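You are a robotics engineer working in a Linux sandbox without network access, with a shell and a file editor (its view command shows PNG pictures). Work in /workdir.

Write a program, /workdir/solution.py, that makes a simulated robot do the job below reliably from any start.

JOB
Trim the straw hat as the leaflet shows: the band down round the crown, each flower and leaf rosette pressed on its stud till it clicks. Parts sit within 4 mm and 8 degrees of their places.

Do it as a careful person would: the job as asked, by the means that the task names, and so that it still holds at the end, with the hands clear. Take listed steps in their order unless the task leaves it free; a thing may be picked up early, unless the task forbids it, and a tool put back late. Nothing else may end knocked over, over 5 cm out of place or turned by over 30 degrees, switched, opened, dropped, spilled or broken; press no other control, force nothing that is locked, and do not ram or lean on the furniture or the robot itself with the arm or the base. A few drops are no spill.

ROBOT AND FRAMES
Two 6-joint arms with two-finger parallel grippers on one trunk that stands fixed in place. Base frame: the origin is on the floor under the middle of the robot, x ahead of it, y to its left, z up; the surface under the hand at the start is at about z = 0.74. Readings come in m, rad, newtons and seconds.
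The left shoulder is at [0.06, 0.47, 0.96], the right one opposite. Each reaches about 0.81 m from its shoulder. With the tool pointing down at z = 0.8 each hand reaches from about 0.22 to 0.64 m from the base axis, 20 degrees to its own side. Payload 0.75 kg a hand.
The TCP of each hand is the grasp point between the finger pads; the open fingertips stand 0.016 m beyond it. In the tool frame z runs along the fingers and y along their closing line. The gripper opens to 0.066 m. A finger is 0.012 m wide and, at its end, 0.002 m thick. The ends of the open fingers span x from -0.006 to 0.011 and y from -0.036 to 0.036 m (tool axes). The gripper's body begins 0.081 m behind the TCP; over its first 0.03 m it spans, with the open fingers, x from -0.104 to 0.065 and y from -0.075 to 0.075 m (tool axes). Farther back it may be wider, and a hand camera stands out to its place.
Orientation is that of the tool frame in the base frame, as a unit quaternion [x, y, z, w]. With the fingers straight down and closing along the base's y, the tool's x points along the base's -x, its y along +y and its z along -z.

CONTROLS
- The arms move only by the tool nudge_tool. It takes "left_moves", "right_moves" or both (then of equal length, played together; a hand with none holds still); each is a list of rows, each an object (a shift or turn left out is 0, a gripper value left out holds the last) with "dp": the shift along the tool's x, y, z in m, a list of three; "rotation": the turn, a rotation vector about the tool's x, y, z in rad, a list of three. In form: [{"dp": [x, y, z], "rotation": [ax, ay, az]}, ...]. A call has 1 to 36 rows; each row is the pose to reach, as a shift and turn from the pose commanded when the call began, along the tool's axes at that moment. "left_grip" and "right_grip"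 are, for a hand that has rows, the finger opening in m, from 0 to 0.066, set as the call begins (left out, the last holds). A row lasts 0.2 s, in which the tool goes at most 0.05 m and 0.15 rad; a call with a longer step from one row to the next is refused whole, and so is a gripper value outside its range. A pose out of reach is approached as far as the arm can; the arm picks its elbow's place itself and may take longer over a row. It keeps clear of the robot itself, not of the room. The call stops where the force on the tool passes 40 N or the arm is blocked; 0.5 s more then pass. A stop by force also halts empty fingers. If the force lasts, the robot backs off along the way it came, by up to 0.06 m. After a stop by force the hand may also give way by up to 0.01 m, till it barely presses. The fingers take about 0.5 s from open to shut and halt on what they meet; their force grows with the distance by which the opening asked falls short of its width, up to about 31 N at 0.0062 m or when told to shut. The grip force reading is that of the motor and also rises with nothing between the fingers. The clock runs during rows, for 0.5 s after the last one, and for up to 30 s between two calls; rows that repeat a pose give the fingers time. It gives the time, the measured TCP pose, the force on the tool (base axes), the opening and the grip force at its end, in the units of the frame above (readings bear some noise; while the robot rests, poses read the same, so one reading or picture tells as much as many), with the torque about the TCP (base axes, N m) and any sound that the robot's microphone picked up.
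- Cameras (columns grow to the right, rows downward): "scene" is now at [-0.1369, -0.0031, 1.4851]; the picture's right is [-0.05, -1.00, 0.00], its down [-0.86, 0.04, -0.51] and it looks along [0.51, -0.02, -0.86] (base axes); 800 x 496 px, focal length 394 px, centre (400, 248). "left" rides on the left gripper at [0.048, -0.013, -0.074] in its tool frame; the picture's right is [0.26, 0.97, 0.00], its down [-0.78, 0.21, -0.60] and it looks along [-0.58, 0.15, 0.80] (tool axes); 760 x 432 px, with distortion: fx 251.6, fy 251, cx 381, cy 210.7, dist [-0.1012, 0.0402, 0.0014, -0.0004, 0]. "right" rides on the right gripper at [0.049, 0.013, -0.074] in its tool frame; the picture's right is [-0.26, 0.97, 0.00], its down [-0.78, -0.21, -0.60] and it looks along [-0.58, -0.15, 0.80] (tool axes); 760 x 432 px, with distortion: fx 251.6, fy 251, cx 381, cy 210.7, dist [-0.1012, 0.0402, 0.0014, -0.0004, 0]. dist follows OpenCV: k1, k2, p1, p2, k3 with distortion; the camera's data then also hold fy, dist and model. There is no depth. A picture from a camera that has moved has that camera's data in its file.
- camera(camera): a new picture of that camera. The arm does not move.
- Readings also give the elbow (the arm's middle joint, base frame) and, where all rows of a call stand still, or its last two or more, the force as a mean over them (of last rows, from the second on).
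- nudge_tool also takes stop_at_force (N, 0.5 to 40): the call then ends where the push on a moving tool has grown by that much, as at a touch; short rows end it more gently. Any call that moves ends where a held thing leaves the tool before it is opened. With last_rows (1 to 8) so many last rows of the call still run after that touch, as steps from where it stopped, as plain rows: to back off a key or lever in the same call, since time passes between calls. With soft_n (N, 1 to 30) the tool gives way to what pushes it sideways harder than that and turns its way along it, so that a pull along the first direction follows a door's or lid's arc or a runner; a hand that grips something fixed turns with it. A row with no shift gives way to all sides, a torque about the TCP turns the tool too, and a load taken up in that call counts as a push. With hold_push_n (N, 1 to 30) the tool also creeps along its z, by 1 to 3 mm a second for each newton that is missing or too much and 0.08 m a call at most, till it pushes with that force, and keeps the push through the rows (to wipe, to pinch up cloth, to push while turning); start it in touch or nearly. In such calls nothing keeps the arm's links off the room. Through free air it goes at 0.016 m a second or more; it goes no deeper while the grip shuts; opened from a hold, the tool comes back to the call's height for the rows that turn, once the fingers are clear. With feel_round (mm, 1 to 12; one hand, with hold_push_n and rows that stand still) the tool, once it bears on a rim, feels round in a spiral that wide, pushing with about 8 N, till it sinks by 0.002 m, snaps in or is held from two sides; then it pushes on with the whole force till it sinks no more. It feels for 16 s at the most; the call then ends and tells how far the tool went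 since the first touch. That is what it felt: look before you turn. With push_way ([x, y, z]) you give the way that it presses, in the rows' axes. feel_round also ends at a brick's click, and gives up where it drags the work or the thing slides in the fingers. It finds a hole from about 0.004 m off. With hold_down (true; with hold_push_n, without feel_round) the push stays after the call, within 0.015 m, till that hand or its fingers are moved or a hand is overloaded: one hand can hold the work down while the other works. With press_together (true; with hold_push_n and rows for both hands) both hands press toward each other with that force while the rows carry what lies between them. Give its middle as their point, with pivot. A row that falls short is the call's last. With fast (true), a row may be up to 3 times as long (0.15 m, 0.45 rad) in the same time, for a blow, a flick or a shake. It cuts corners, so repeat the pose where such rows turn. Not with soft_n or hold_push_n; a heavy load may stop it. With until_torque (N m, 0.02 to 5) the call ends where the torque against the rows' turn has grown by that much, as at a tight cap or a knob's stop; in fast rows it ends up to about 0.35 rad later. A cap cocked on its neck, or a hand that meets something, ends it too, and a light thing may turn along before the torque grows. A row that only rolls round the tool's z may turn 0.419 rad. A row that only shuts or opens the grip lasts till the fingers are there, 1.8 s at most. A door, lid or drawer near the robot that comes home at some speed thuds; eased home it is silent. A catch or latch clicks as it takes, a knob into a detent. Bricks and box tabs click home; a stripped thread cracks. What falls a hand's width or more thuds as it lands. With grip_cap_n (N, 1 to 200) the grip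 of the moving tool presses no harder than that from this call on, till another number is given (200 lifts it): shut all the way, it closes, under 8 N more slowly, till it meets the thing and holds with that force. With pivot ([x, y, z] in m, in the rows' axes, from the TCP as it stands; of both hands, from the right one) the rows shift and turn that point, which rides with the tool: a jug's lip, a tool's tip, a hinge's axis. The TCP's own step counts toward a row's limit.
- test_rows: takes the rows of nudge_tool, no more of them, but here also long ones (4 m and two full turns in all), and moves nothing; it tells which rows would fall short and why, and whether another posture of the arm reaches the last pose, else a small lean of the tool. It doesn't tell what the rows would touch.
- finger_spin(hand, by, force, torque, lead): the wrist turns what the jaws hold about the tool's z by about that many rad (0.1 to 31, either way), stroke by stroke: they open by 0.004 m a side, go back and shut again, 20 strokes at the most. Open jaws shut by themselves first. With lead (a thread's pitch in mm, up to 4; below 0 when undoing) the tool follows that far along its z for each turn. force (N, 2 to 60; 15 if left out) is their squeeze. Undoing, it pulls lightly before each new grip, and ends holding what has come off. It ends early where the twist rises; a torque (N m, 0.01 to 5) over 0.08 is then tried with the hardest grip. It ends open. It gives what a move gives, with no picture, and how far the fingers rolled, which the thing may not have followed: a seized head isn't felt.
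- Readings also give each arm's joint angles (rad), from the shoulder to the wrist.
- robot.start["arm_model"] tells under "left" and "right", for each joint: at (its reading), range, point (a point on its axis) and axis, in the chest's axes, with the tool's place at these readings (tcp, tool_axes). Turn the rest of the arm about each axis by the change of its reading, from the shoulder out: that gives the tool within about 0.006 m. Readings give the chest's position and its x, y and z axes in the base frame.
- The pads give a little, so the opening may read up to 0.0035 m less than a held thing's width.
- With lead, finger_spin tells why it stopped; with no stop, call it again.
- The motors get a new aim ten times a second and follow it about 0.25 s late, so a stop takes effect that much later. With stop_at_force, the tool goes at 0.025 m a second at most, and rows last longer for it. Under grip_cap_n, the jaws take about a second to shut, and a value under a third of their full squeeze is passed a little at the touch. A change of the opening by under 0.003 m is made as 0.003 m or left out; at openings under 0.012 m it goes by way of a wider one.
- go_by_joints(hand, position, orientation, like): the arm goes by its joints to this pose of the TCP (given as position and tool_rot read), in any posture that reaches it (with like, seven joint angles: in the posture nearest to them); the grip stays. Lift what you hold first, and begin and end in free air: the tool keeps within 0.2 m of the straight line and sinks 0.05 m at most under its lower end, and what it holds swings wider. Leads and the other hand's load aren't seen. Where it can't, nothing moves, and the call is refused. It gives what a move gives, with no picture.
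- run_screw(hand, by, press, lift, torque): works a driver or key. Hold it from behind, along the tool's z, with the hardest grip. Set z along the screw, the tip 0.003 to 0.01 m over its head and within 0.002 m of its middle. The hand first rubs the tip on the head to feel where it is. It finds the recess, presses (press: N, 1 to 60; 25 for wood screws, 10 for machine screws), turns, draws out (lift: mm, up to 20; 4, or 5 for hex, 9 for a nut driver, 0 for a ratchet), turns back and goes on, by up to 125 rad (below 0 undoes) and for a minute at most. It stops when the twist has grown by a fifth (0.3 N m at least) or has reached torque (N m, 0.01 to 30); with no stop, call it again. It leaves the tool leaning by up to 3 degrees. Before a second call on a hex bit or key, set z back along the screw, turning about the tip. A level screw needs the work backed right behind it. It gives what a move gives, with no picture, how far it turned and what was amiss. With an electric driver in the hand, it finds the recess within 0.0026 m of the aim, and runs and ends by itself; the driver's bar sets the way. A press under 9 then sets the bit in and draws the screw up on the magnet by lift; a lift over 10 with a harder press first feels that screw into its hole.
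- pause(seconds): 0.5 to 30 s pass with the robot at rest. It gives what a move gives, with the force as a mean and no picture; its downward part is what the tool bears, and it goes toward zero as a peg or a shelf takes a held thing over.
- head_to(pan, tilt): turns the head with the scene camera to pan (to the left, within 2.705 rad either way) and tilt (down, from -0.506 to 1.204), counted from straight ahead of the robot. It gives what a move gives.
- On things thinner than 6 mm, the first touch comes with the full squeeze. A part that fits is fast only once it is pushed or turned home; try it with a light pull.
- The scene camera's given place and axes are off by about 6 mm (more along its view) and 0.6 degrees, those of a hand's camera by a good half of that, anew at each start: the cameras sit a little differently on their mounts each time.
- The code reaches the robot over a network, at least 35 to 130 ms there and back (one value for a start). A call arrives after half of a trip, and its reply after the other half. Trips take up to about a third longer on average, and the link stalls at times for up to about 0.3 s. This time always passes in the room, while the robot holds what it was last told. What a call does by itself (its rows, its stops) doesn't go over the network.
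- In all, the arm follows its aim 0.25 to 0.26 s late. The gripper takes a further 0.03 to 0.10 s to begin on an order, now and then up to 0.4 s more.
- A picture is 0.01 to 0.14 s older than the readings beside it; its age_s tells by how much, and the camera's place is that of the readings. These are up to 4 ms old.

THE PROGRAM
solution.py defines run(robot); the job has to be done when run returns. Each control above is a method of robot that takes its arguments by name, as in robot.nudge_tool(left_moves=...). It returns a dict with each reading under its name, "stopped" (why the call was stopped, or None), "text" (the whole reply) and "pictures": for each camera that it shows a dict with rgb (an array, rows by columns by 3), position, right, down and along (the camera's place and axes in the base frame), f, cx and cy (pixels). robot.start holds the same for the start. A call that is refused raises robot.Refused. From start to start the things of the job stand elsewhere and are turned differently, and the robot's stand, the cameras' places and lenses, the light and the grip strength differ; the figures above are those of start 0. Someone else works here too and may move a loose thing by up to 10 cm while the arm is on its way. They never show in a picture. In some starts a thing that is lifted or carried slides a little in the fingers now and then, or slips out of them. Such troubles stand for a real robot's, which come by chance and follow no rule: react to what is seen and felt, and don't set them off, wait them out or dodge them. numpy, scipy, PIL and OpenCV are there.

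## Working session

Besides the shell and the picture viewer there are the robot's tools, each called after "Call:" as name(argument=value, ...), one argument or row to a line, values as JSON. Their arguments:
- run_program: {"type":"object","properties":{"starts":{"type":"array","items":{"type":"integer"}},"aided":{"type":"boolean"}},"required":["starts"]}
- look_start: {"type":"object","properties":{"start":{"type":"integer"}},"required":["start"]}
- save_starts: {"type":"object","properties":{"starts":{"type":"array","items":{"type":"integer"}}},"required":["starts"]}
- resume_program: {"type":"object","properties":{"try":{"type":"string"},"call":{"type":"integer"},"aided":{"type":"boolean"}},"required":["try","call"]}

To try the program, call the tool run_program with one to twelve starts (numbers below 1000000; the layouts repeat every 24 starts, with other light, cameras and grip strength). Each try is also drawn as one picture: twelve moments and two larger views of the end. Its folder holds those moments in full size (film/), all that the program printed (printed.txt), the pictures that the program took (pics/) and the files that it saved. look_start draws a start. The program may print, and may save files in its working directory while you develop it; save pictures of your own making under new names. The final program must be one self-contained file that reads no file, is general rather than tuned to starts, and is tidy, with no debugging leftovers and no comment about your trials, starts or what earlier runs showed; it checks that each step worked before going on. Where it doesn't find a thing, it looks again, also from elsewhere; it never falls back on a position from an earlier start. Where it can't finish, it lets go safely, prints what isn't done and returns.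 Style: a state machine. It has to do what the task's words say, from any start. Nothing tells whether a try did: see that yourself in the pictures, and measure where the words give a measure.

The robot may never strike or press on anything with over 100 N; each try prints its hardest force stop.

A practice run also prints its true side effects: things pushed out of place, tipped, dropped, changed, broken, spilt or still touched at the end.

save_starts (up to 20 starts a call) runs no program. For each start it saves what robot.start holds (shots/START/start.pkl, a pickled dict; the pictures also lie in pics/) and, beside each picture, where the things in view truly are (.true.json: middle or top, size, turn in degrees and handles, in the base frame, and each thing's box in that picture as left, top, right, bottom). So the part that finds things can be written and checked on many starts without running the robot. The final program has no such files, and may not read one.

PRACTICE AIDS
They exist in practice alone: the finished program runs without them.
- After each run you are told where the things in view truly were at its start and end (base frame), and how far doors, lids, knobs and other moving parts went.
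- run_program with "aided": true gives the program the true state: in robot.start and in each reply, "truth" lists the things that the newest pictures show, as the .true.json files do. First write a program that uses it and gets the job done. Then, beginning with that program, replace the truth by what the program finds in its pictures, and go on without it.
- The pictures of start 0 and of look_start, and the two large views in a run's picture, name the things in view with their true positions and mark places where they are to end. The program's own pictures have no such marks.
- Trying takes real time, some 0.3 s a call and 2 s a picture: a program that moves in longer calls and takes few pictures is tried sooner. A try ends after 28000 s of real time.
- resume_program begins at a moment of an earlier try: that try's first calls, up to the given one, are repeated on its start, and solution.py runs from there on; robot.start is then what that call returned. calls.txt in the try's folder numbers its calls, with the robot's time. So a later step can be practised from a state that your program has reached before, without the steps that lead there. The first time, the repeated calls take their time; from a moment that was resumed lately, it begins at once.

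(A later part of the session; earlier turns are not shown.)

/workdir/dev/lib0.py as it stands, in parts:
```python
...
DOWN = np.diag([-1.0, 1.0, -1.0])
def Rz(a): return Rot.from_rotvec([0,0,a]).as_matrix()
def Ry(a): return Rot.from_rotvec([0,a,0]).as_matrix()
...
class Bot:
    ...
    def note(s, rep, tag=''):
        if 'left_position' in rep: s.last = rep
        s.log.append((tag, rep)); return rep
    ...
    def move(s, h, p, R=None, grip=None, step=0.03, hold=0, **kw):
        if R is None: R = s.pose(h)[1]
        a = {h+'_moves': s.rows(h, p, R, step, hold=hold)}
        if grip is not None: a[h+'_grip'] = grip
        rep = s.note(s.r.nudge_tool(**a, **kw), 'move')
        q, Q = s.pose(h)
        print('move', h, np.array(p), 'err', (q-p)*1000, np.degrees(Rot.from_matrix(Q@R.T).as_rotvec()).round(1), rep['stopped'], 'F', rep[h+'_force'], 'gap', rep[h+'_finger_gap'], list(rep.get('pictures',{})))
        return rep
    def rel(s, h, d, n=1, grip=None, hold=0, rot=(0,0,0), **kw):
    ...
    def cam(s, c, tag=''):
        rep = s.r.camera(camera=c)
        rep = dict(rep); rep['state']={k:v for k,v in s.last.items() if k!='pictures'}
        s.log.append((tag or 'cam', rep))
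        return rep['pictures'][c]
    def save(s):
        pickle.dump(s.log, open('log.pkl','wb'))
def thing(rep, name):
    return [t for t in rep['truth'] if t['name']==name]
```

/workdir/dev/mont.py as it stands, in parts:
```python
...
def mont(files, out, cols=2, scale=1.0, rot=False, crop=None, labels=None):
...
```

View /tmp/a.png

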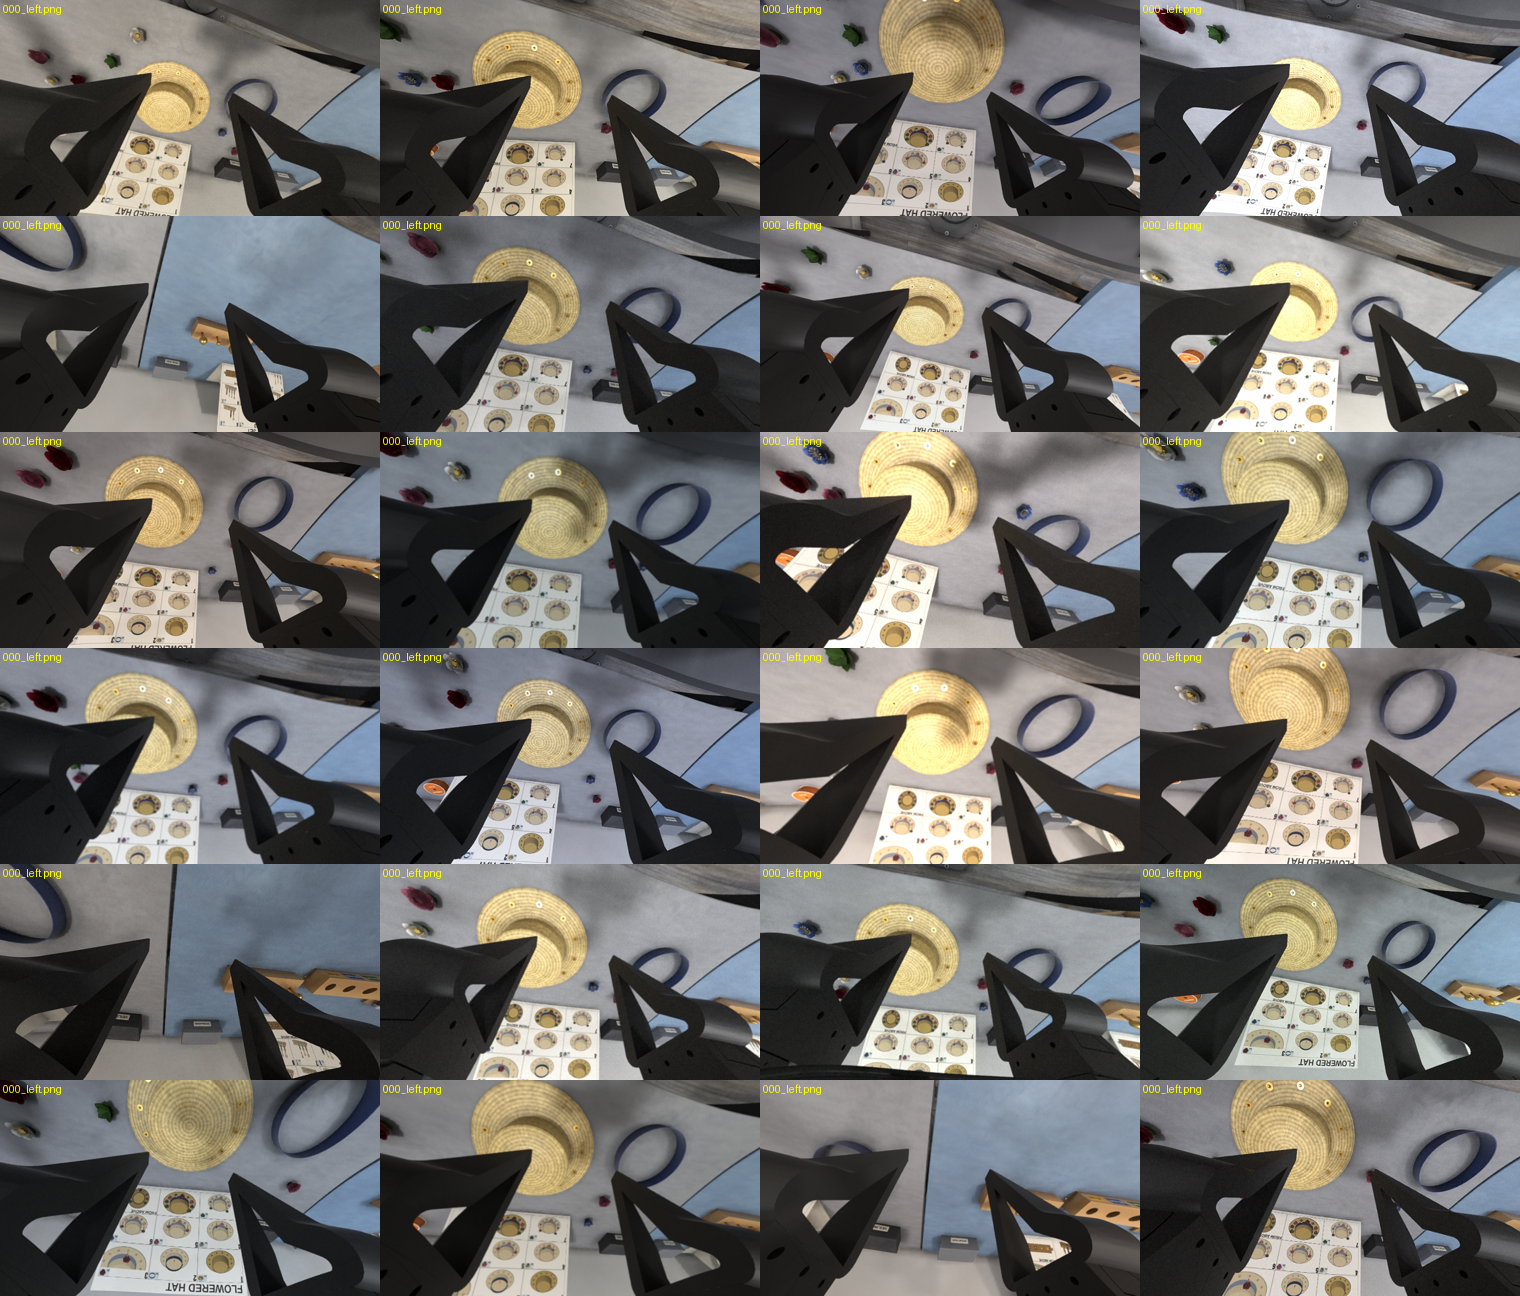

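```bash
cd /workdir; cat > dev/geo.py <<'EOF'
import numpy as np, cv2, pickle
from scipy.spatial.transform import Rotation as Rot
from scipy.optimize import least_squares
np.set_printoptions(precision=4, suppress=True, linewidth=200)
def camRt(p): return np.array([p['right'],p['down'],p['along']]).T, np.array(p['position'],float)
def ortho(R):
    u,_,v=np.linalg.svd(R); return u@v
def proj(p,R,t,X):
    c=(np.atleast_2d(X)-t)@R
    x=c[:,0]/c[:,2]; y=c[:,1]/c[:,2]
    if 'dist' in p:
        k1,k2,p1,p2,k3=p['dist']; r2=x*x+y*y; g=1+k1*r2+k2*r2*r2+k3*r2**3
        x,y=x*g+2*p1*x*y+p2*(r2+2*x*x), y*g+p1*(r2+2*y*y)+2*p2*x*y
    return np.c_[p['f']*x+p['cx'], p.get('fy',p['f'])*y+p['cy']]
def rays(p,R,uv):
    K=np.array([[p['f'],0,p['cx']],[0,p.get('fy',p['f']),p['cy']],[0,0,1]])
    n=cv2.undistortPointsIter(np.array(uv,float).reshape(-1,1,2),K,np.array(p.get('dist',np.zeros(5))),None,None,(3,30,1e-9)).reshape(-1,2)
    return np.c_[n,np.ones(len(n))]@R.T
def hit(p,R,t,uv,z):
    d=rays(p,R,uv); return t+d*((z-t[2])/d[:,2])[:,None]
def pics(run):
    L=pickle.load(open(f'/workdir/runs/{run}/log.pkl','rb'))
    return [(tag,list(r['pictures'].keys())[0],list(r['pictures'].values())[0],r) for tag,r in L if r.get('pictures')]
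def topview(p,R,t,c,z,half=0.17,res=0.0004):
    n=int(2*half/res); g=(np.arange(n)-n/2+.5)*res
    X,Y=np.meshgrid(-g,-g,indexing='ij')
    P=np.c_[X.ravel()+c[0],Y.ravel()+c[1],np.full(n*n,z)]
    uv=proj(p,R,t,P); uv[((P-t)@R)[:,2]<0.02]=-1
    uv=uv.astype(np.float32).reshape(n,n,2)
    return cv2.remap(p['rgb'],uv[...,0],uv[...,1],cv2.INTER_CUBIC)
EOF
cat > dev/e2.py <<'EOF'
def run(robot):
    b = Bot(robot)
    try:
        hat=np.array(thing(robot.start,'straw hat')[0]['centre'])
        b.move('left', [0.35,0.45,1.0], DOWN)
        for g in (0.066,0.05,0.04,0.03,0.02,0.01,0.0,0.066):
            b.rel('right',[0,0,0],grip=g,hold=3); b.cam('right','gap')
        for (dx,dy,z,yaw,pitch) in [(0.0,-0.05,1.0,0.8,0.5),(0.0,-0.05,0.93,0.8,0.4),(-0.05,-0.05,0.9,0.8,0.2),(-0.12,0,0.85,0,0),(-0.1,-0.06,0.82,0.5,0),(-0.06,-0.1,0.82,1.0,0),(0,-0.12,0.82,1.57,0),(0.06,-0.1,0.82,2.1,0),(0.06,-0.12,0.88,2.1,0),(-0.1,-0.14,0.85,0.9,-0.5),(-0.1,-0.14,0.8,0.9,-0.5),(-0.1,-0.14,0.9,0.9,-0.5)]:
            b.move('right',[hat[0]+dx,hat[1]+dy,z],Rz(yaw)@Ry(pitch)@DOWN); b.cam('right','hat')
        b.move('right',[0.3,-0.45,1.0],DOWN)
        b.note(robot.head_to(pan=0.0, tilt=0.9)); b.cam('scene')
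    finally:
        b.save()
EOF
cat dev/lib0.py dev/e2.py > solution.py
```

```text
(no output)
```

Call:
run_program(
  starts=[8],
  aided=true,
)

```text
start 8: the program ran to its end; ended at 44 s after 44 calls; force stops 0; side effects: none; picture: runs/005_start8/film.png
truly, at the start (base frame, m): straw hat middle [0.415, -0.028, 0.778], turned -94.0 degrees; blue hat band middle [0.332, 0.304, 0.756], turned -74.0 degrees; leaf rosette middle [0.297, -0.388, 0.752], turned -118.0 degrees; blue anemone middle [0.388, -0.429, 0.751], turned -165.0 degrees; pink hat rose middle [0.49, 0.271, 0.756], turned -113.0 degrees; white blossom middle [0.607, -0.301, 0.751], turned -121.0 degrees; red hat rose middle [0.314, -0.249, 0.758], turned 70.0 degrees; white blossom middle [0.468, -0.274, 0.751], turned -28.0 degrees; pink hat rose middle [0.374, -0.327, 0.756], turned 38.0 degrees; blue anemone middle [0.648, 0.23, 0.751], turned -128.0 degrees; leaf rosette middle [0.5, -0.376, 0.752], turned 106.0 degrees
truly, at the end (base frame, m): straw hat middle [0.415, -0.028, 0.778], turned -94.0 degrees; blue hat band middle [0.332, 0.304, 0.756], turned -74.0 degrees; leaf rosette middle [0.297, -0.388, 0.752], turned -118.0 degrees; blue anemone middle [0.388, -0.429, 0.751], turned -165.0 degrees; pink hat rose middle [0.49, 0.271, 0.756], turned -113.0 degrees; white blossom middle [0.607, -0.301, 0.751], turned -121.0 degrees; red hat rose middle [0.314, -0.249, 0.758], turned 70.0 degrees; white blossom middle [0.468, -0.274, 0.751], turned -28.0 degrees; pink hat rose middle [0.374, -0.327, 0.756], turned 38.0 degrees; blue anemone middle [0.648, 0.23, 0.751], turned -128.0 degrees; leaf rosette middle [0.5, -0.376, 0.752], turned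 106.0 degrees
move left [0.35 0.45 1.  ] err [-1.4  1.  -0.4] [-1.   0.2  0. ] None F [1.8, -0.3, 1.0] gap 0.0659 []
rel right [0 0 0] went [0. 0. 0.] at [ 0.3847 -0.39    1.0767] None F [-0.4, -0.5, -0.2] gap 0.0659 0.1 {}
rel right [0 0 0] went [ 0.   0.4 -0.1] at [ 0.3847 -0.3896  1.0766] None F [1.6, 0.9, 1.2] gap 0.05 0.1 {}
rel right [0 0 0] went [ 0.  -0.3 -0.1] at [ 0.3847 -0.3899  1.0765] None F [0.9, 0.2, 0.4] gap 0.04 0.2 {}
rel right [0 0 0] went [ 0.  -0.2 -0.1] at [ 0.3847 -0.3901  1.0764] None F [0.4, -0.3, 0.9] gap 0.0299 0.0 {}
rel right [0 0 0] went [-0.1  0.4  0. ] at [ 0.3846 -0.3897  1.0764] None F [0.1, -0.3, 0.5] gap 0.0202 0.1 {}
rel right [0 0 0] went [ 0.1 -0.2  0.1] at [ 0.3847 -0.3899  1.0765] None F [0.1, 0.1, 0.7] gap 0.0101 0.0 {}
rel right [0 0 0] went [-0.1  0.4 -0.2] at [ 0.3846 -0.3895  1.0763] None F [1.8, 0.6, 0.6] gap 0.0 25.9 {}
rel right [0 0 0] went [ 0.1 -0.4  0. ] at [ 0.3847 -0.3899  1.0763] None F [1.0, 0.4, -0.1] gap 0.0659 0.1 {}
move right [ 0.415 -0.078  1.   ] err [ -8.3 -75.4  16.6] [  2.3  -7.1 -11. ] None F [-4.9, -4.6, -1.6] gap 0.0659 []
move right [ 0.415 -0.078  0.93 ] err [ -6.8 -51.6  57.4] [-1.  -1.7 -7.4] None F [-4.8, -4.0, -2.0] gap 0.0659 []
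move right [ 0.365 -0.078  0.9  ] err [  1.5  -1.7 -11.5] [-0.7  0.7  0.1] None F [4.6, 4.3, -0.2] gap 0.0659 []
move right [ 0.295 -0.028  0.85 ] err [-0.5  0.  -1.5] [ 0.  -0.2  0.3] None F [2.7, 4.5, -1.3] gap 0.0659 []
move right [ 0.315 -0.088  0.82 ] err [-0.1  0.7  4.4] [ 0.1  0.  -0.7] None F [2.3, 4.6, -1.3] gap 0.0659 []
move right [ 0.355 -0.128  0.82 ] err [-1.7  0.8 -1.5] [ 0.3 -0.1  0.2] None F [2.6, 2.9, -1.9] gap 0.0659 []
move right [ 0.415 -0.148  0.82 ] err [ 0.3 -0.6 10.9] [ 0.6 -0.3 -0.1] None F [-3.5, -3.4, 0.8] gap 0.0659 []
move right [ 0.475 -0.128  0.82 ] err [-2.1  1.7 -4.1] [-0.1  0.1  0.2] None F [-4.2, -2.8, 0.2] gap 0.0659 []
move right [ 0.475 -0.148  0.88 ] err [  0.6   0.2 -11.7] [-0.6  0.9  0.1] None F [3.3, 2.3, -0.9] gap 0.0659 []
move right [ 0.315 -0.168  0.85 ] err [3.3 0.  8.9] [ 0.2 -0.8  0.4] None F [2.5, 3.2, -1.6] gap 0.0659 []
move right [ 0.315 -0.168  0.8  ] err [2.3 1.3 8.1] [ 0.7 -1.  -0.3] None F [0.1, 0.4, 1.7] gap 0.0659 []
move right [ 0.315 -0.168  0.9  ] err [ -4.1  -3.5 -12.9] [-1.   1.4 -0.5] None F [-0.6, -0.1, -2.0] gap 0.0659 []
move right [ 0.3  -0.45  1.  ] err [ 0.9  5.5 -0.9] [1.7 0.  0.5] None F [0.1, 0.2, -1.4] gap 0.0659 []
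```

```bash
cd /workdir; python3 -c "
import sys; sys.path.insert(0,'dev')
from geo import *; from mont import mont
P=pics('005_start8')
mont([p['rgb'] for t,c,p,r in P if t=='hat'],'/tmp/a.png',cols=3,scale=0.75,rot=True)
mont([p['rgb'] for t,c,p,r in P if t=='gap'][:7],'/tmp/b.png',cols=3,scale=0.75,rot=True)
"
```

```text
(no output)
```

View /tmp/a.png

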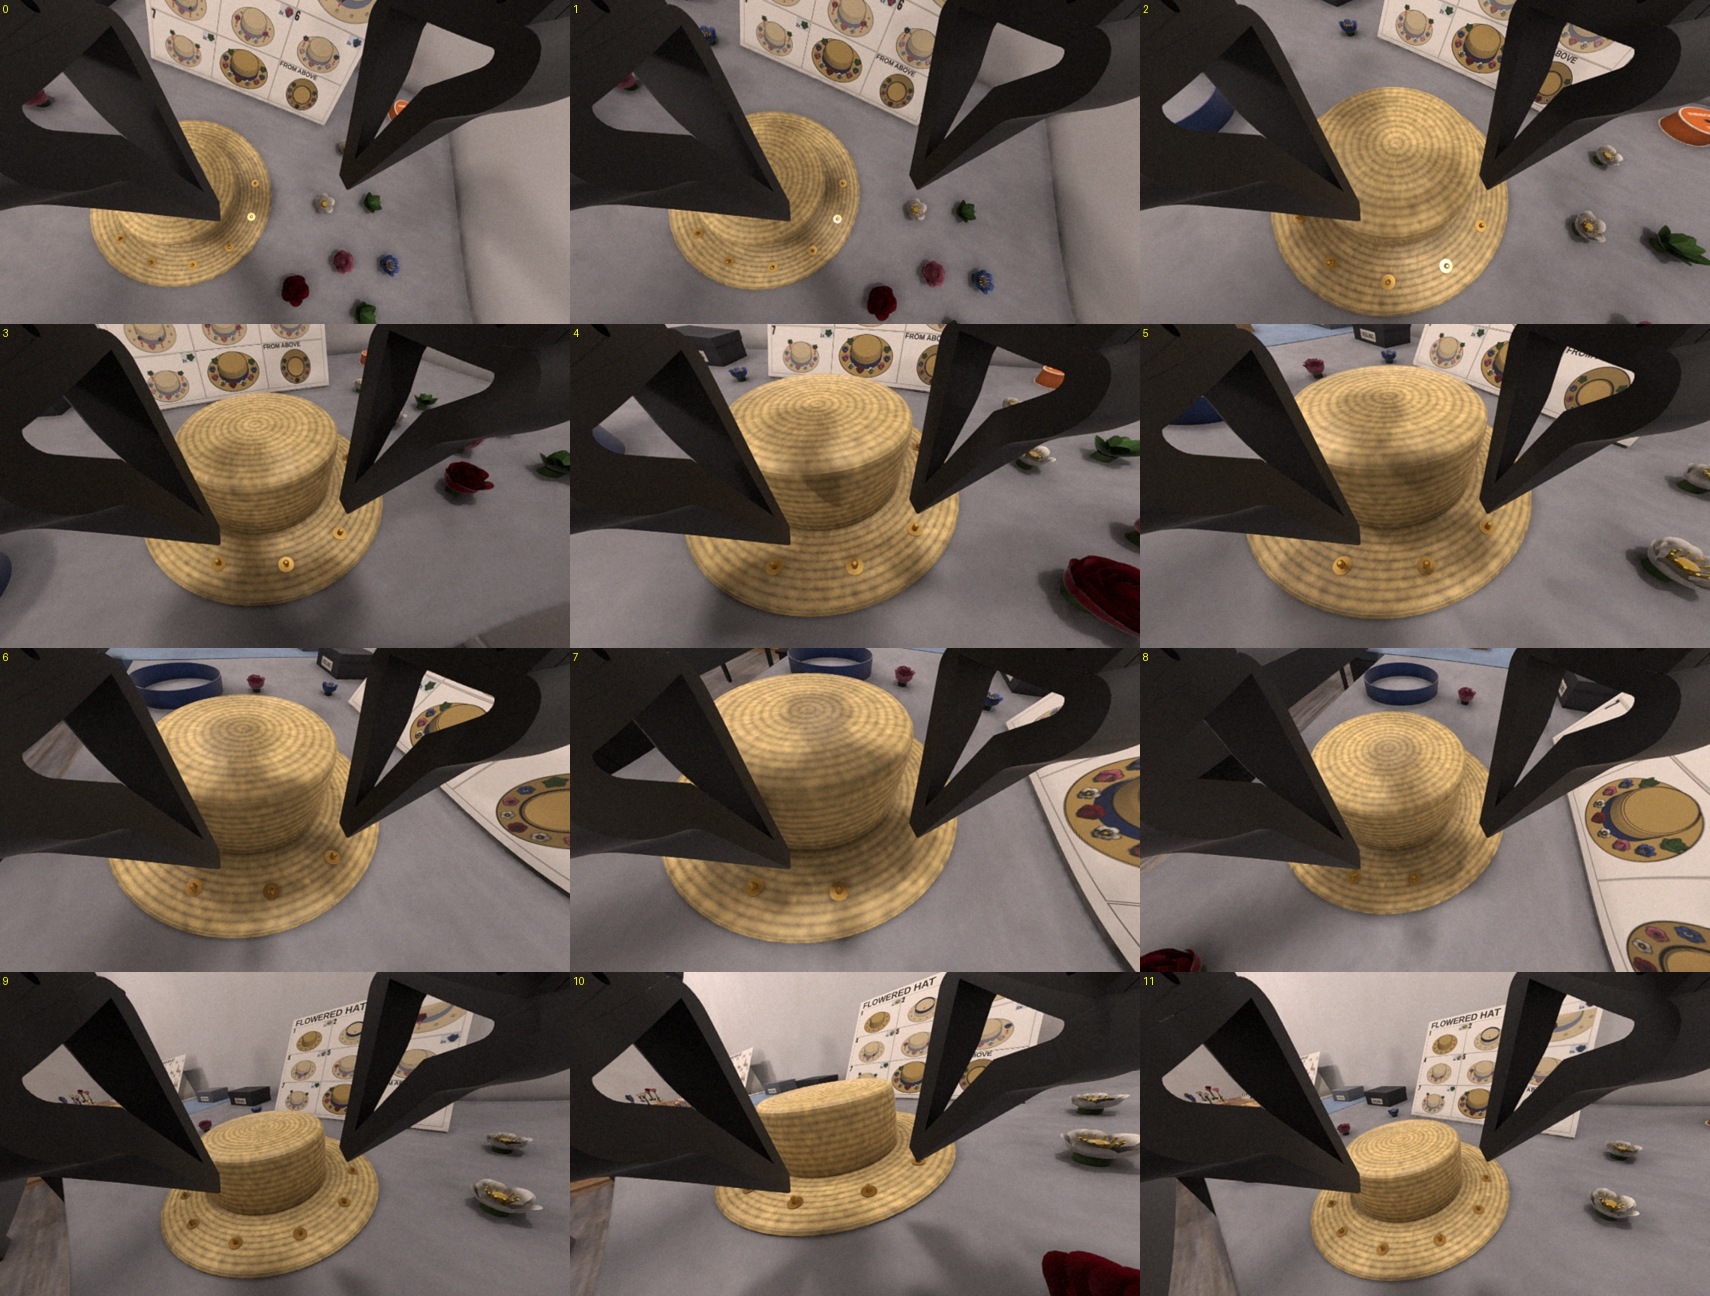

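View /tmp/b.png

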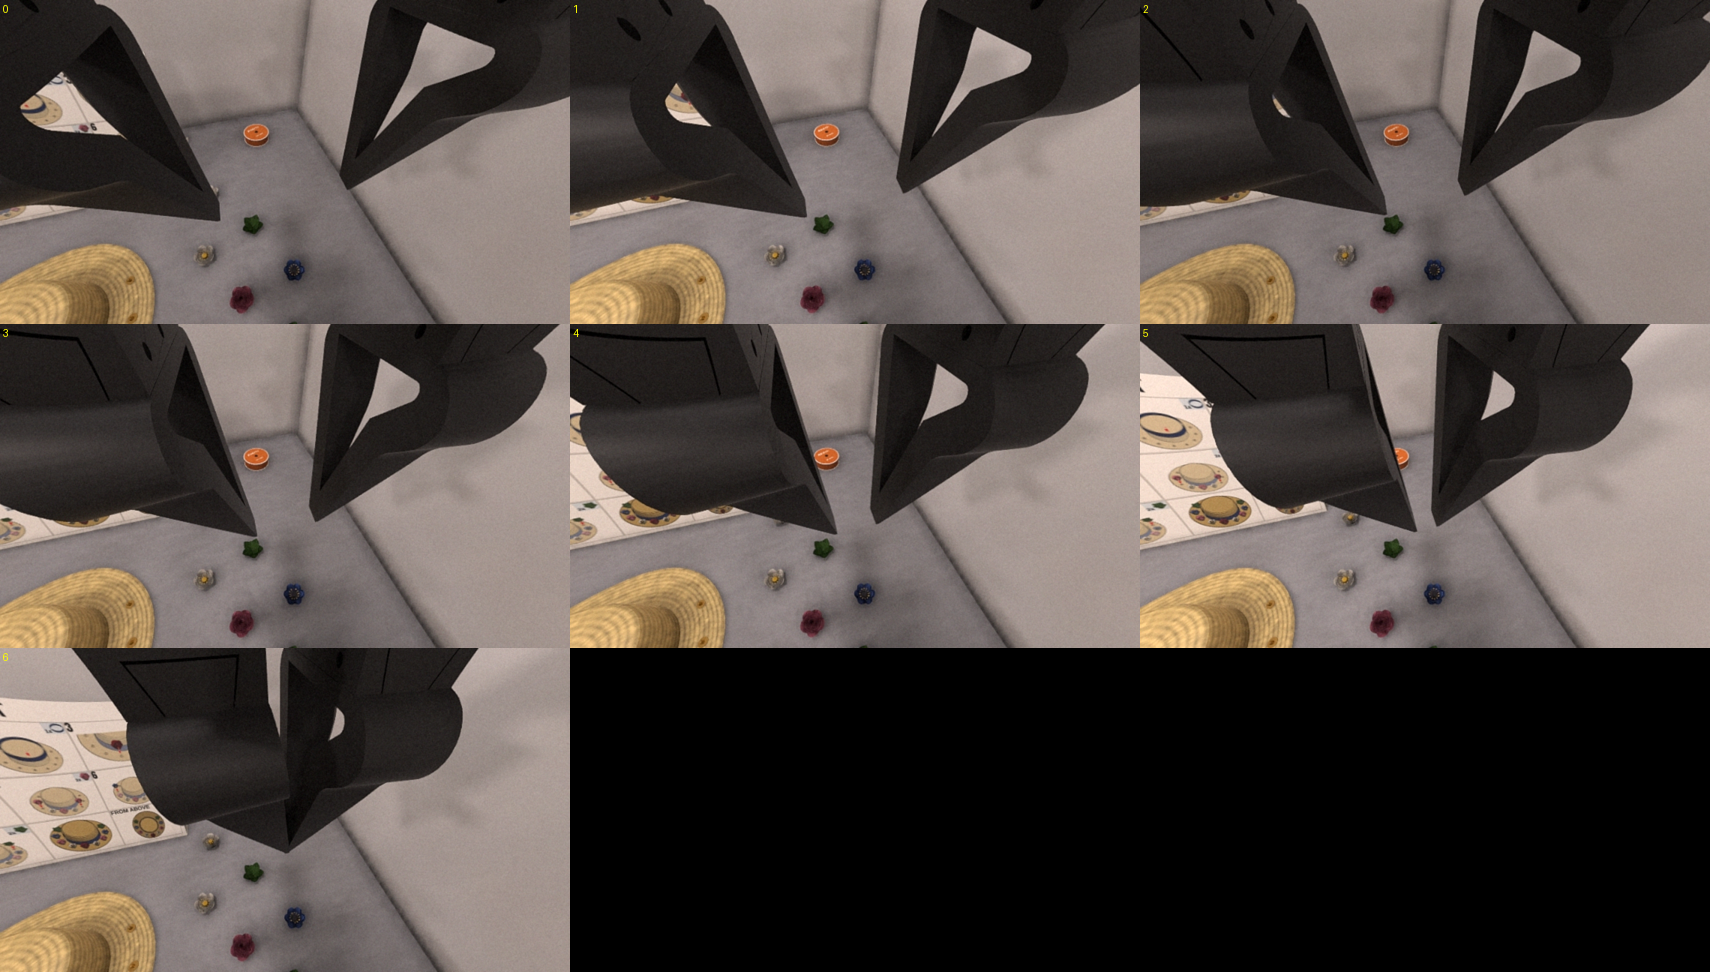

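```bash
cd /workdir; python3 -c "
import sys; sys.path.insert(0,'dev')
from geo import *; from mont import mont
from PIL import Image
P=pics('005_start8')
H=[p for t,c,p,r in P if t=='hat']
W=Image.new('RGB',(1700,1500))
W.paste(Image.fromarray(H[10]['rgb']).rotate(180).crop((180,130,520,360)).resize((1700,1150),Image.BICUBIC),(0,0))
G=[p for t,c,p,r in P if t=='gap']
for i,(k,b) in enumerate([(0,(262,250,322,310)),(0,(435,200,495,260)),(3,(310,240,370,300)),(3,(390,220,450,280)),(6,(355,230,415,290))]):
    W.paste(Image.fromarray(G[k]['rgb']).rotate(180).crop(b).resize((340,340),Image.BICUBIC).point(lambda v:int(255*(v/255)**0.5)),(340*i,1155))
W.save('/tmp/a.png')
"
```

```text
(no output)
```

View /tmp/a.png

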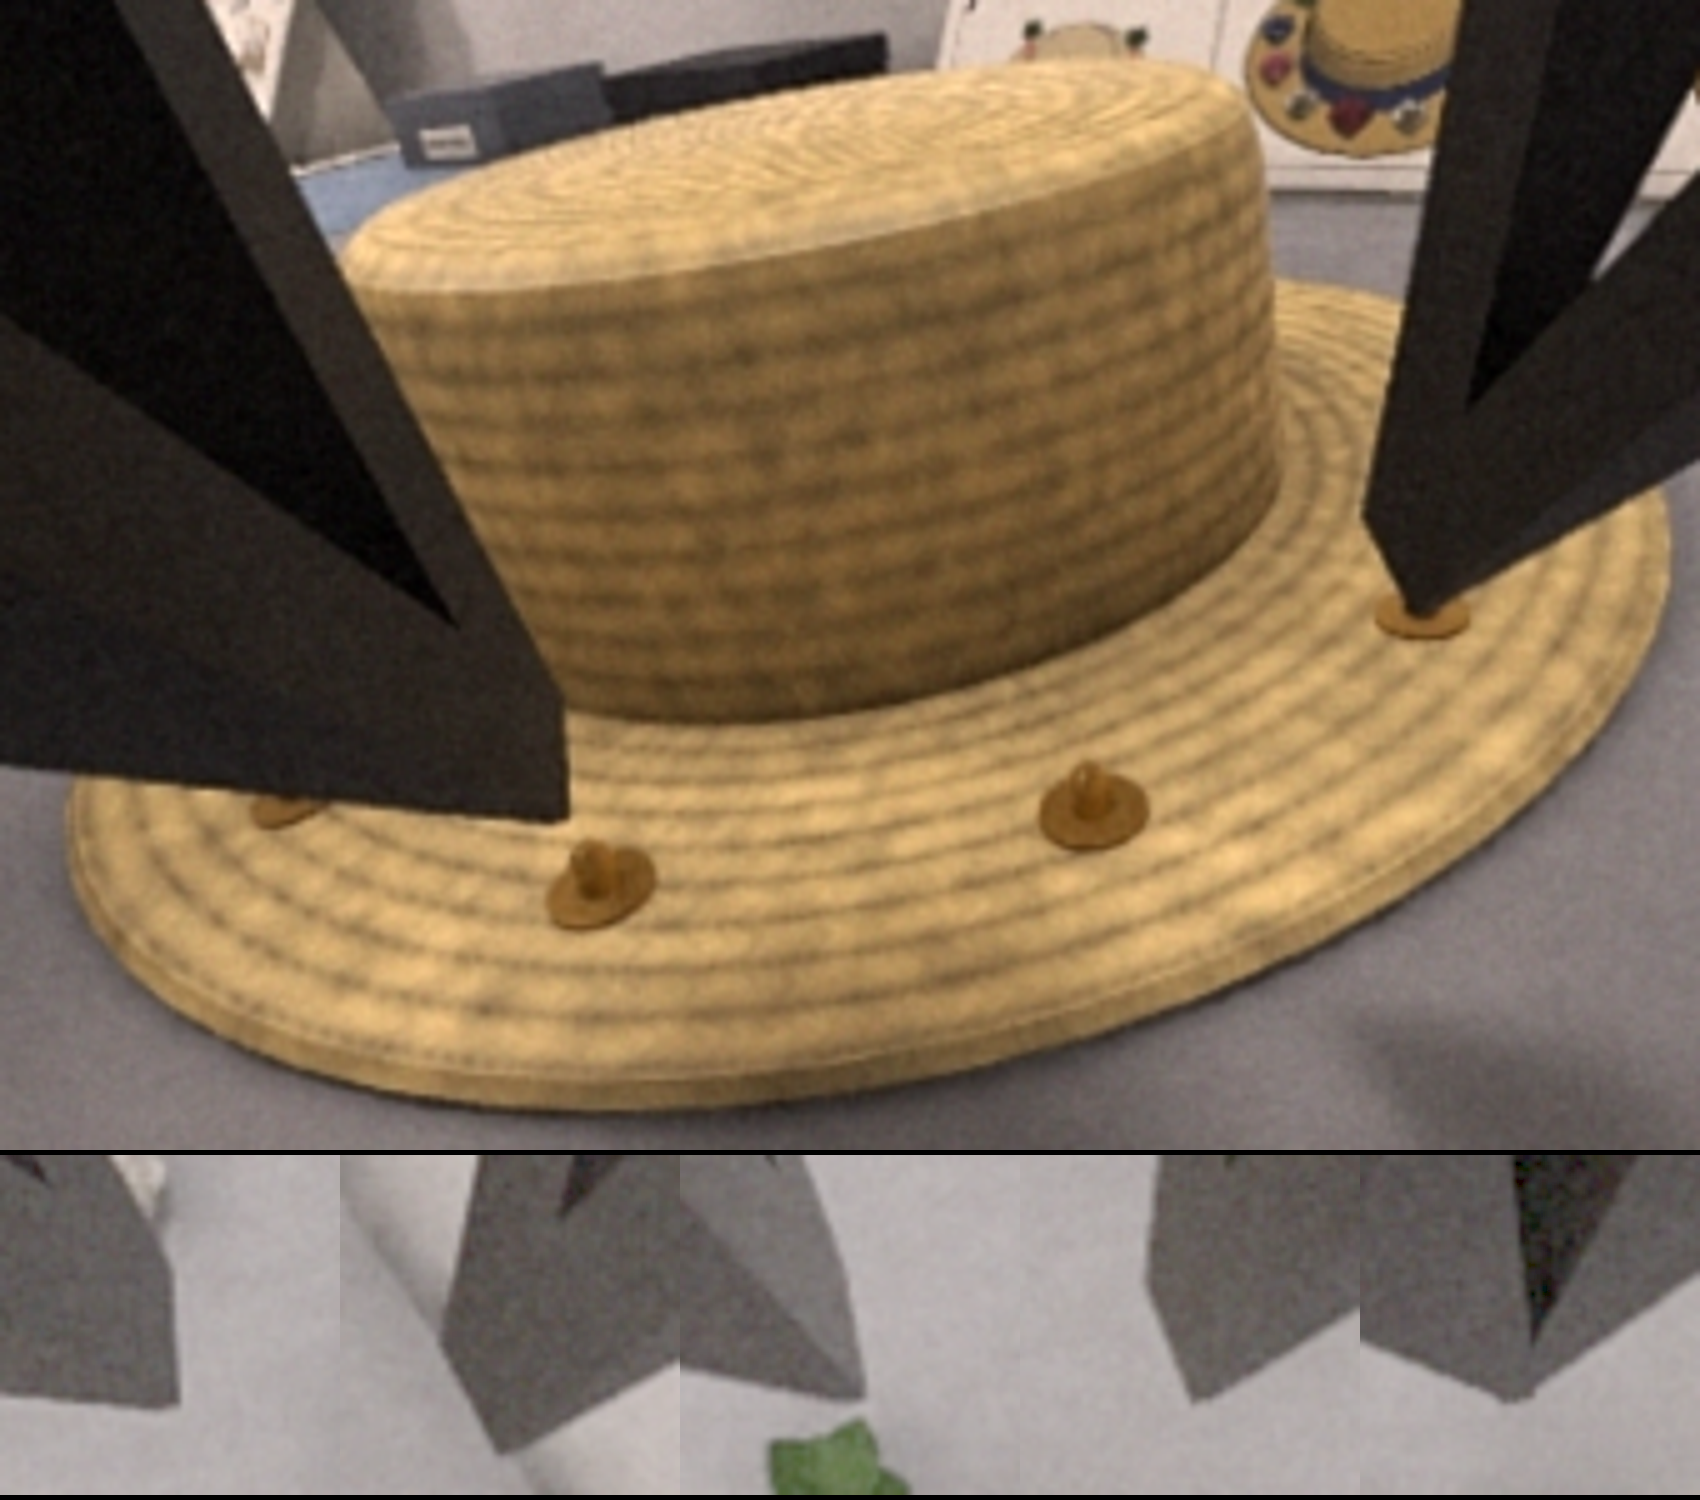

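```bash
cd /workdir; python3 -c "
import sys; sys.path.insert(0,'dev')
from geo import *; from mont import mont
import json
out=[]
for s in [1,3,7,9,10,14,17,23]:
    st=pickle.load(open(f'shots/{s}/start.pkl','rb'))
    hat=[t for t in json.load(open(f'shots/{s}/pics/000_left.true.json'))['things'] if t['name']=='straw hat'][0]
    b=hat['box']; cx=(b[0]+b[2])//2; y0=max(0,b[1]-10)
    im=st['pictures']['left']['rgb'][y0:y0+160,cx-140:cx+140].astype(np.float32)
    g=cv2.GaussianBlur(im,(0,0),0.7)+8
    a=np.log(g[...,1]/g[...,2]); c=np.log(g[...,0]/g[...,1]); C=(g[...,0]+g[...,1])/2-g[...,2]
    f=lambda x,lo,hi: np.repeat((np.clip((x-lo)/(hi-lo),0,1)*255).astype(np.uint8)[...,None],3,2)
    out+=[im.astype(np.uint8),f(a,-0.1,1.1),f(c,-0.1,0.4),f(C,-20,130)]
mont(out,'/tmp/a.png',cols=4,scale=1.4)
"
```

```text
(no output)
```

View /tmp/a.png

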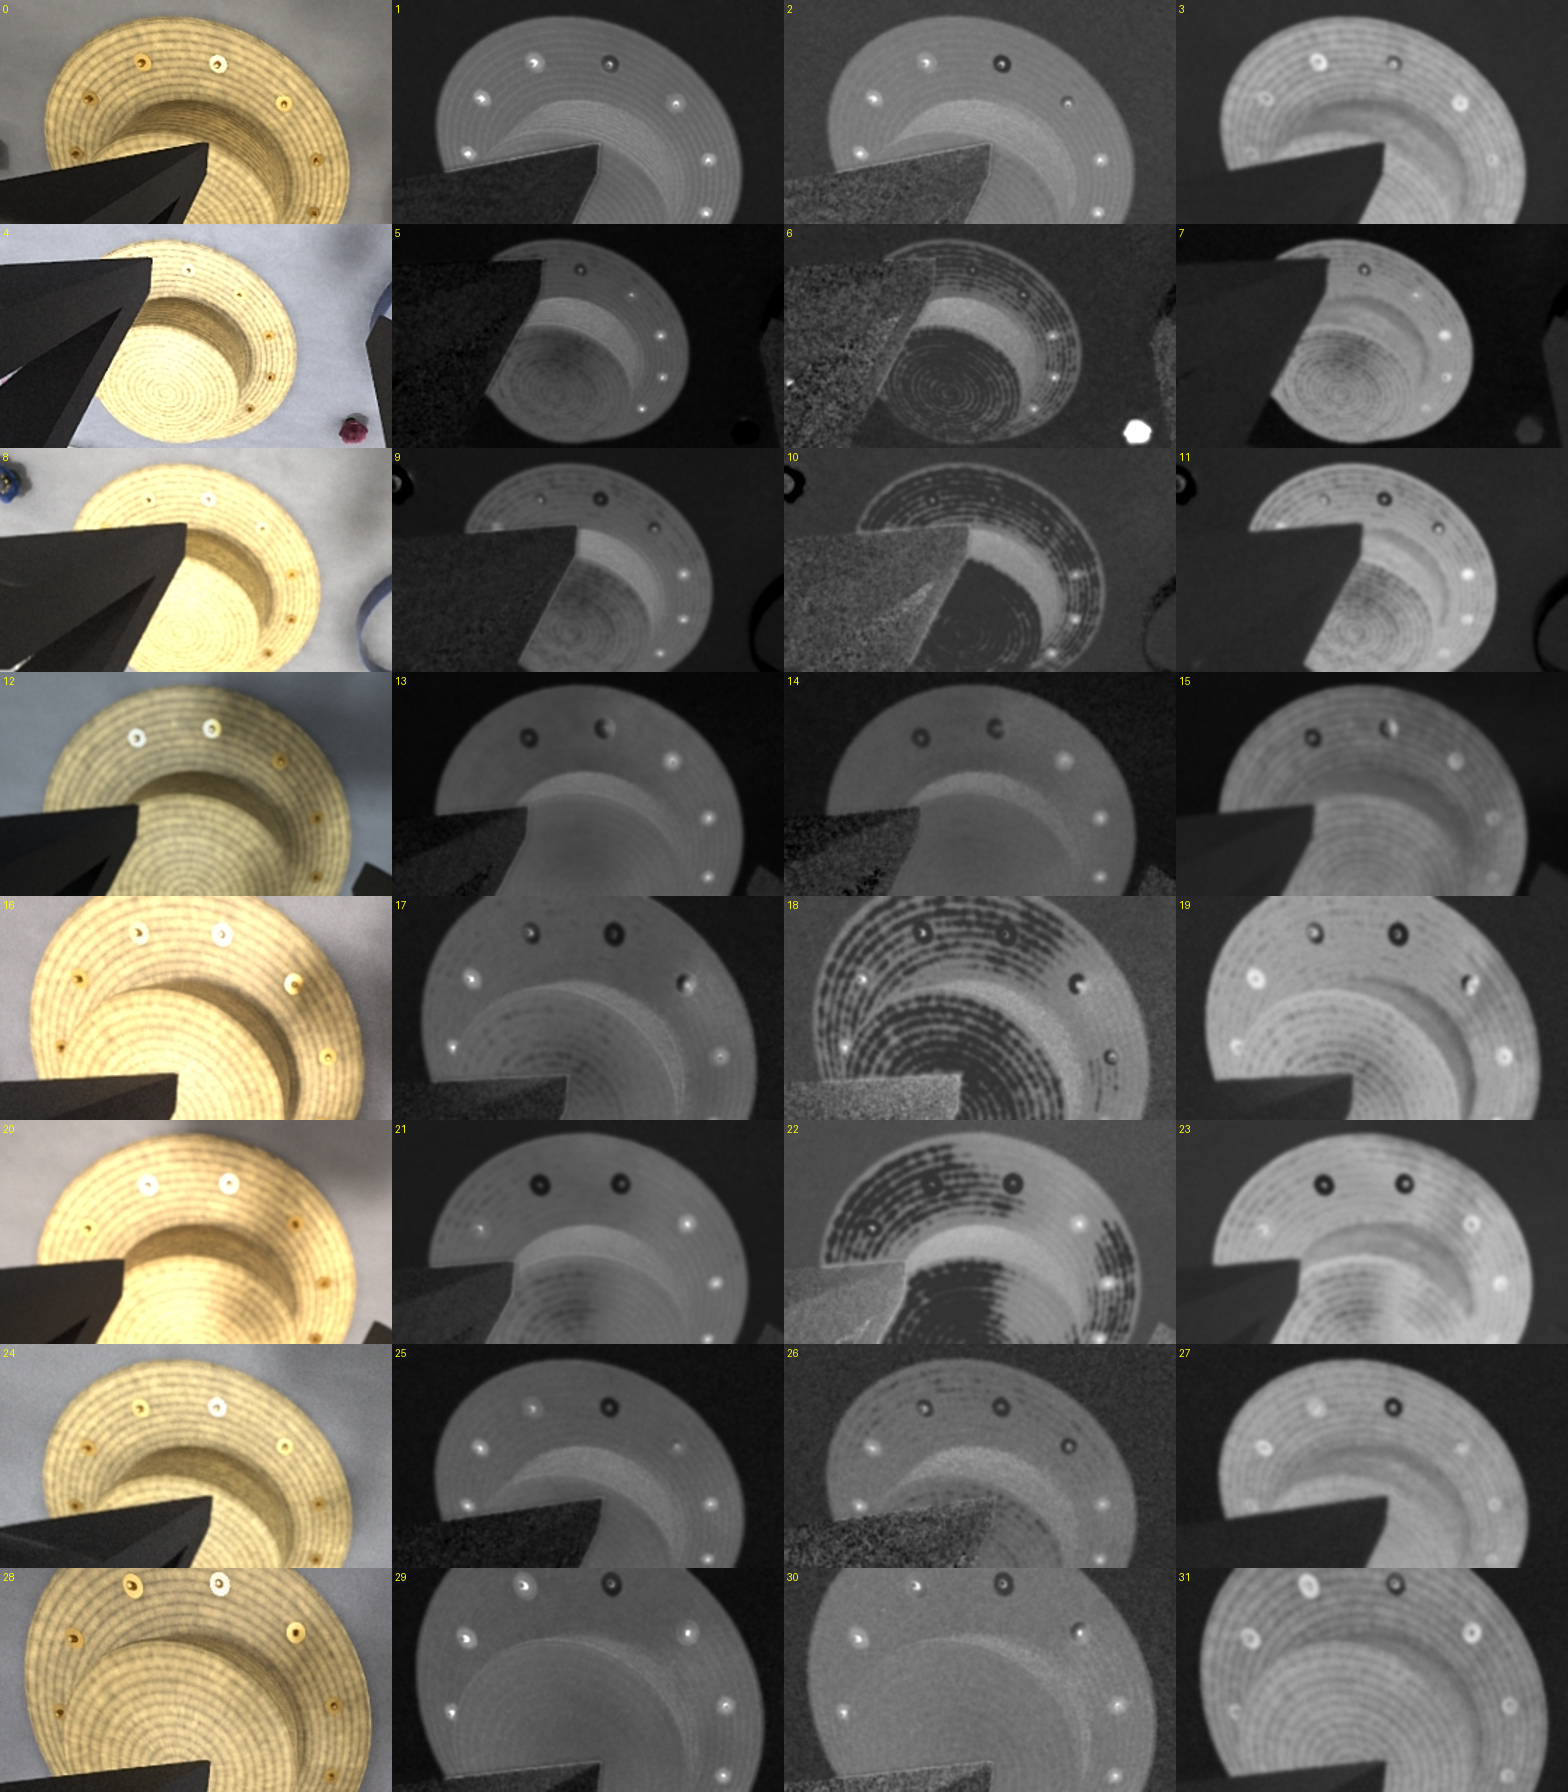

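```bash
cd /workdir; cat > dev/geofit.py <<'EOF'
import sys; sys.path.insert(0,'/workdir/dev')
from geo import *; from mont import mont
from scipy.ndimage import map_coordinates
T=0.74
def feats(p):
    g=cv2.GaussianBlur(p['rgb'].astype(np.float32),(0,0),0.6)
    return g, np.log((g[...,1]+8)/(g[...,2]+8))
def sil_pixels(p):
    g,a=feats(p)
    table=np.median(a[(g.sum(2)>200)&(a<0.25)])
    m=((a>table+0.25)&(g.sum(2)>100)).astype(np.uint8)
    m=cv2.morphologyEx(m,cv2.MORPH_OPEN,np.ones((3,3)))
    n,lab,st,_=cv2.connectedComponentsWithStats(m)
    k=1+np.argmax(st[1:,4]); m=(lab==k).astype(np.uint8)
    c=max(cv2.findContours(m,0,1)[0],key=len)[:,0].astype(float)
    from scipy.ndimage import gaussian_filter1d
    cs=gaussian_filter1d(c,3,axis=0,mode='wrap'); tn=np.roll(cs,-1,0)-np.roll(cs,1,0); tn/=np.linalg.norm(tn,axis=1)[:,None]+1e-9
    nr=np.c_[-tn[:,1],tn[:,0]]
    if np.mean(np.sum(nr*(cs-cs.mean(0)),1))<0: nr=-nr
    s=np.arange(-5,5.01,.25); Q=cs[:,None]+nr[:,None]*s[None,:,None]
    C=g[...,1]-g[...,2]*np.exp(table)
    pr=map_coordinates(C,[Q[...,1],Q[...,0]],order=1,mode='nearest'); I=map_coordinates(g.mean(2),[Q[...,1],Q[...,0]],order=1,mode='nearest')
    d=-(pr[:,4:]-pr[:,:-4]); k=d.argmax(1); 
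    w=np.clip(d-0.6*d.max(1)[:,None],0,None); sk=(w*s[2:-2]).sum(1)/(w.sum(1)+1e-9)
    ok=(I[:,-1]>55)&(np.abs(pr[:,-1])<8)&(np.abs(sk)<3)&(cs[:,0]>6)&(cs[:,0]<753)&(cs[:,1]>6)&(cs[:,1]<425)
    return (cs+nr*sk[:,None])[ok][::2]
def profile(G):
    rb,rc,zc,rt,tb,rl=G
    return np.array([[rl,0.0],[0.15,0.0015],[0.15,tb-0.001],[0.149,tb]]+[[rb+(rc-rb)*u,tb+(zc-tb)*u] for u in np.linspace(0,1,12)]+[[rt,0.076]])
def sil_res(p,R,t,d_cam,c,G):
    d=d_cam@R.T; pr=profile(G)
    lam=(T+pr[:,1][None]-t[2])/d[:,2:3]
    X=t[:2]+d[:,None,:2]*lam[...,None]-c
    r=np.linalg.norm(X,axis=2); e=r-pr[:,0]; e[lam<0]=9
    k=e.argmin(1); i=np.arange(len(d)); n=X[i,k]/r[i,k][:,None]
    du=d/np.linalg.norm(d,axis=1)[:,None]
    tg=np.c_[-n[:,1],n[:,0],np.zeros(len(n))]; m=np.cross(tg,du); m/=np.linalg.norm(m,axis=1)[:,None]
    return e[i,k]*np.abs(np.sum(m[:,:2]*n,1))/(lam[i,k]*np.linalg.norm(d,axis=1))*p['f']
if __name__=='__main__':
    P=[(p,np.array([0.415,-0.028]),-94) for t,c,p,r in pics('005_start8') if t=='hat']+[(p,np.array([0.5,-0.019]),-91) for t,c,p,r in pics('004_start4')[1:5] if p['position'][0]<0.4]
    G0=np.array([0.085,0.08,0.071,0.076,0.005,0.149])
    D=[]
    for p,c,y in P:
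        uv=sil_pixels(p); R,t=camRt(p); R=ortho(R); d=rays(p,np.eye(3),uv)
        f=lambda x: np.r_[sil_res(p,Rot.from_rotvec(x[:3]).as_matrix()@R,t+x[3:],d,c,G0),x[:3]/0.05,x[3:]/0.01]
        x=np.zeros(6)
        for fs in (5,2,0.5): x=least_squares(f,x,loss='cauchy',f_scale=fs).x
        print(len(uv),np.degrees(x[:3]),x[3:]*1000,np.median(np.abs(f(x))))
        D.append((p,c,R,t,d,x,uv,y))
    def F(v):
        return np.concatenate([np.r_[sil_res(p,Rot.from_rotvec(x[:3]).as_matrix()@R,t+x[3:],d,c,v[:6]),x[:3]/0.05,x[3:]/0.01] for (p,c,R,t,d,_,_,_),x in zip(D,v[6:].reshape(-1,6))]+[(v[:6]-G0)/0.004])
    v=least_squares(F,np.r_[G0,np.concatenate([d[5] for d in D])],loss='cauchy',f_scale=0.4,x_scale=0.001,max_nfev=40).x
    print(v[:6],np.median(np.abs(F(v))))
    out=[];res=[]
    for (p,c,R,t,d,_,uv,y),x in zip(D,v[6:].reshape(-1,6)):
        print(np.degrees(x[:3]),x[3:]*1000)
        R=Rot.from_rotvec(x[:3]).as_matrix()@R; t=t+x[3:]
        res.append((p,R,t,c,y))
        out.append(topview(p,R,t,c,T+v[4]+0.001,res=0.0008))
    pickle.dump(res,open('/tmp/res.pkl','wb'))
    mont(out,'/tmp/a.png',cols=4)
EOF
time python3 dev/geofit.py
```

```text
249 [-3.0365 -5.4679  0.1231] [-0.1009 10.7553 -5.7357] 0.10009185067182522
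272 [-2.5657 -5.7496  0.4735] [-3.3544  8.7865 -6.4275] 0.10683177755541737
339 [-2.9601 -6.0758  0.4502] [-9.9947 11.6002 -8.3167] 0.207615689480211
235 [-0.0227 -2.2245  0.2106] [-2.8982  1.0434 -2.7555] 0.23823950325158563
276 [-0.7333 -2.2013  0.4939] [ 1.0211  5.3199 -2.432 ] 0.20247237778415633
333 [-1.3121 -2.9383  0.0026] [ 1.9299  9.1083 -2.2082] 0.14522465213519145
324 [-1.6644 -3.2427 -0.1734] [ 0.9749 13.2734 -1.1407] 0.1805818215155158
345 [-1.9796 -3.8073  0.1575] [-1.6505 17.2642  0.5454] 0.16657372880638666
285 [-0.7763 -4.7215  0.2272] [-1.9411 13.1635 -2.246 ] 0.2070545195397997
279 [ 1.3341 -0.382   0.4322] [ 0.2416  9.4615 -0.66  ] 0.20686977321564817
245 [ 1.9017 -0.4883  0.9058] [-0.6359  9.0547 -2.8661] 0.22419159878204284
298 [ 1.0989 -0.7854  0.0364] [ 2.0438  8.3283 -0.5534] 0.1773353892459565
189 [-3.909  -4.3372  1.7605] [ 0.6031 18.092  -8.6508] 0.20165148912388964
155 [-2.902  -5.8664  0.3328] [ -2.3629  18.539  -14.0466] 0.6782428871523358
[0.085 0.08  0.071 0.076 0.005 0.149] 0.1798577750287506
[-3.0365 -5.4679  0.1231] [-0.1009 10.7553 -5.7357]
[-2.5657 -5.7496  0.4735] [-3.3544  8.7865 -6.4275]
[-2.9601 -6.0758  0.4502] [-9.9947 11.6002 -8.3167]
[-0.0227 -2.2245  0.2106] [-2.8982  1.0434 -2.7555]
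[-0.7333 -2.2013  0.4939] [ 1.0211  5.3199 -2.432 ]
[-1.3121 -2.9383  0.0026] [ 1.9299  9.1083 -2.2082]
[-1.6644 -3.2427 -0.1734] [ 0.9749 13.2734 -1.1407]
[-1.9796 -3.8073  0.1575] [-1.6505 17.2642  0.5454]
[-0.7763 -4.7215  0.2272] [-1.9411 13.1635 -2.246 ]
[ 1.3341 -0.382   0.4322] [ 0.2416  9.4615 -0.66  ]
[ 1.9017 -0.4883  0.9058] [-0.6359  9.0547 -2.8661]
[ 1.0989 -0.7854  0.0364] [ 2.0438  8.3283 -0.5534]
[-3.909  -4.3372  1.7605] [ 0.6031 18.092  -8.6508]
[-2.902  -5.8664  0.3328] [ -2.3629  18.539  -14.0466]
real	0m4.269s
user	0m4.604s
sys	0m0.214s
```

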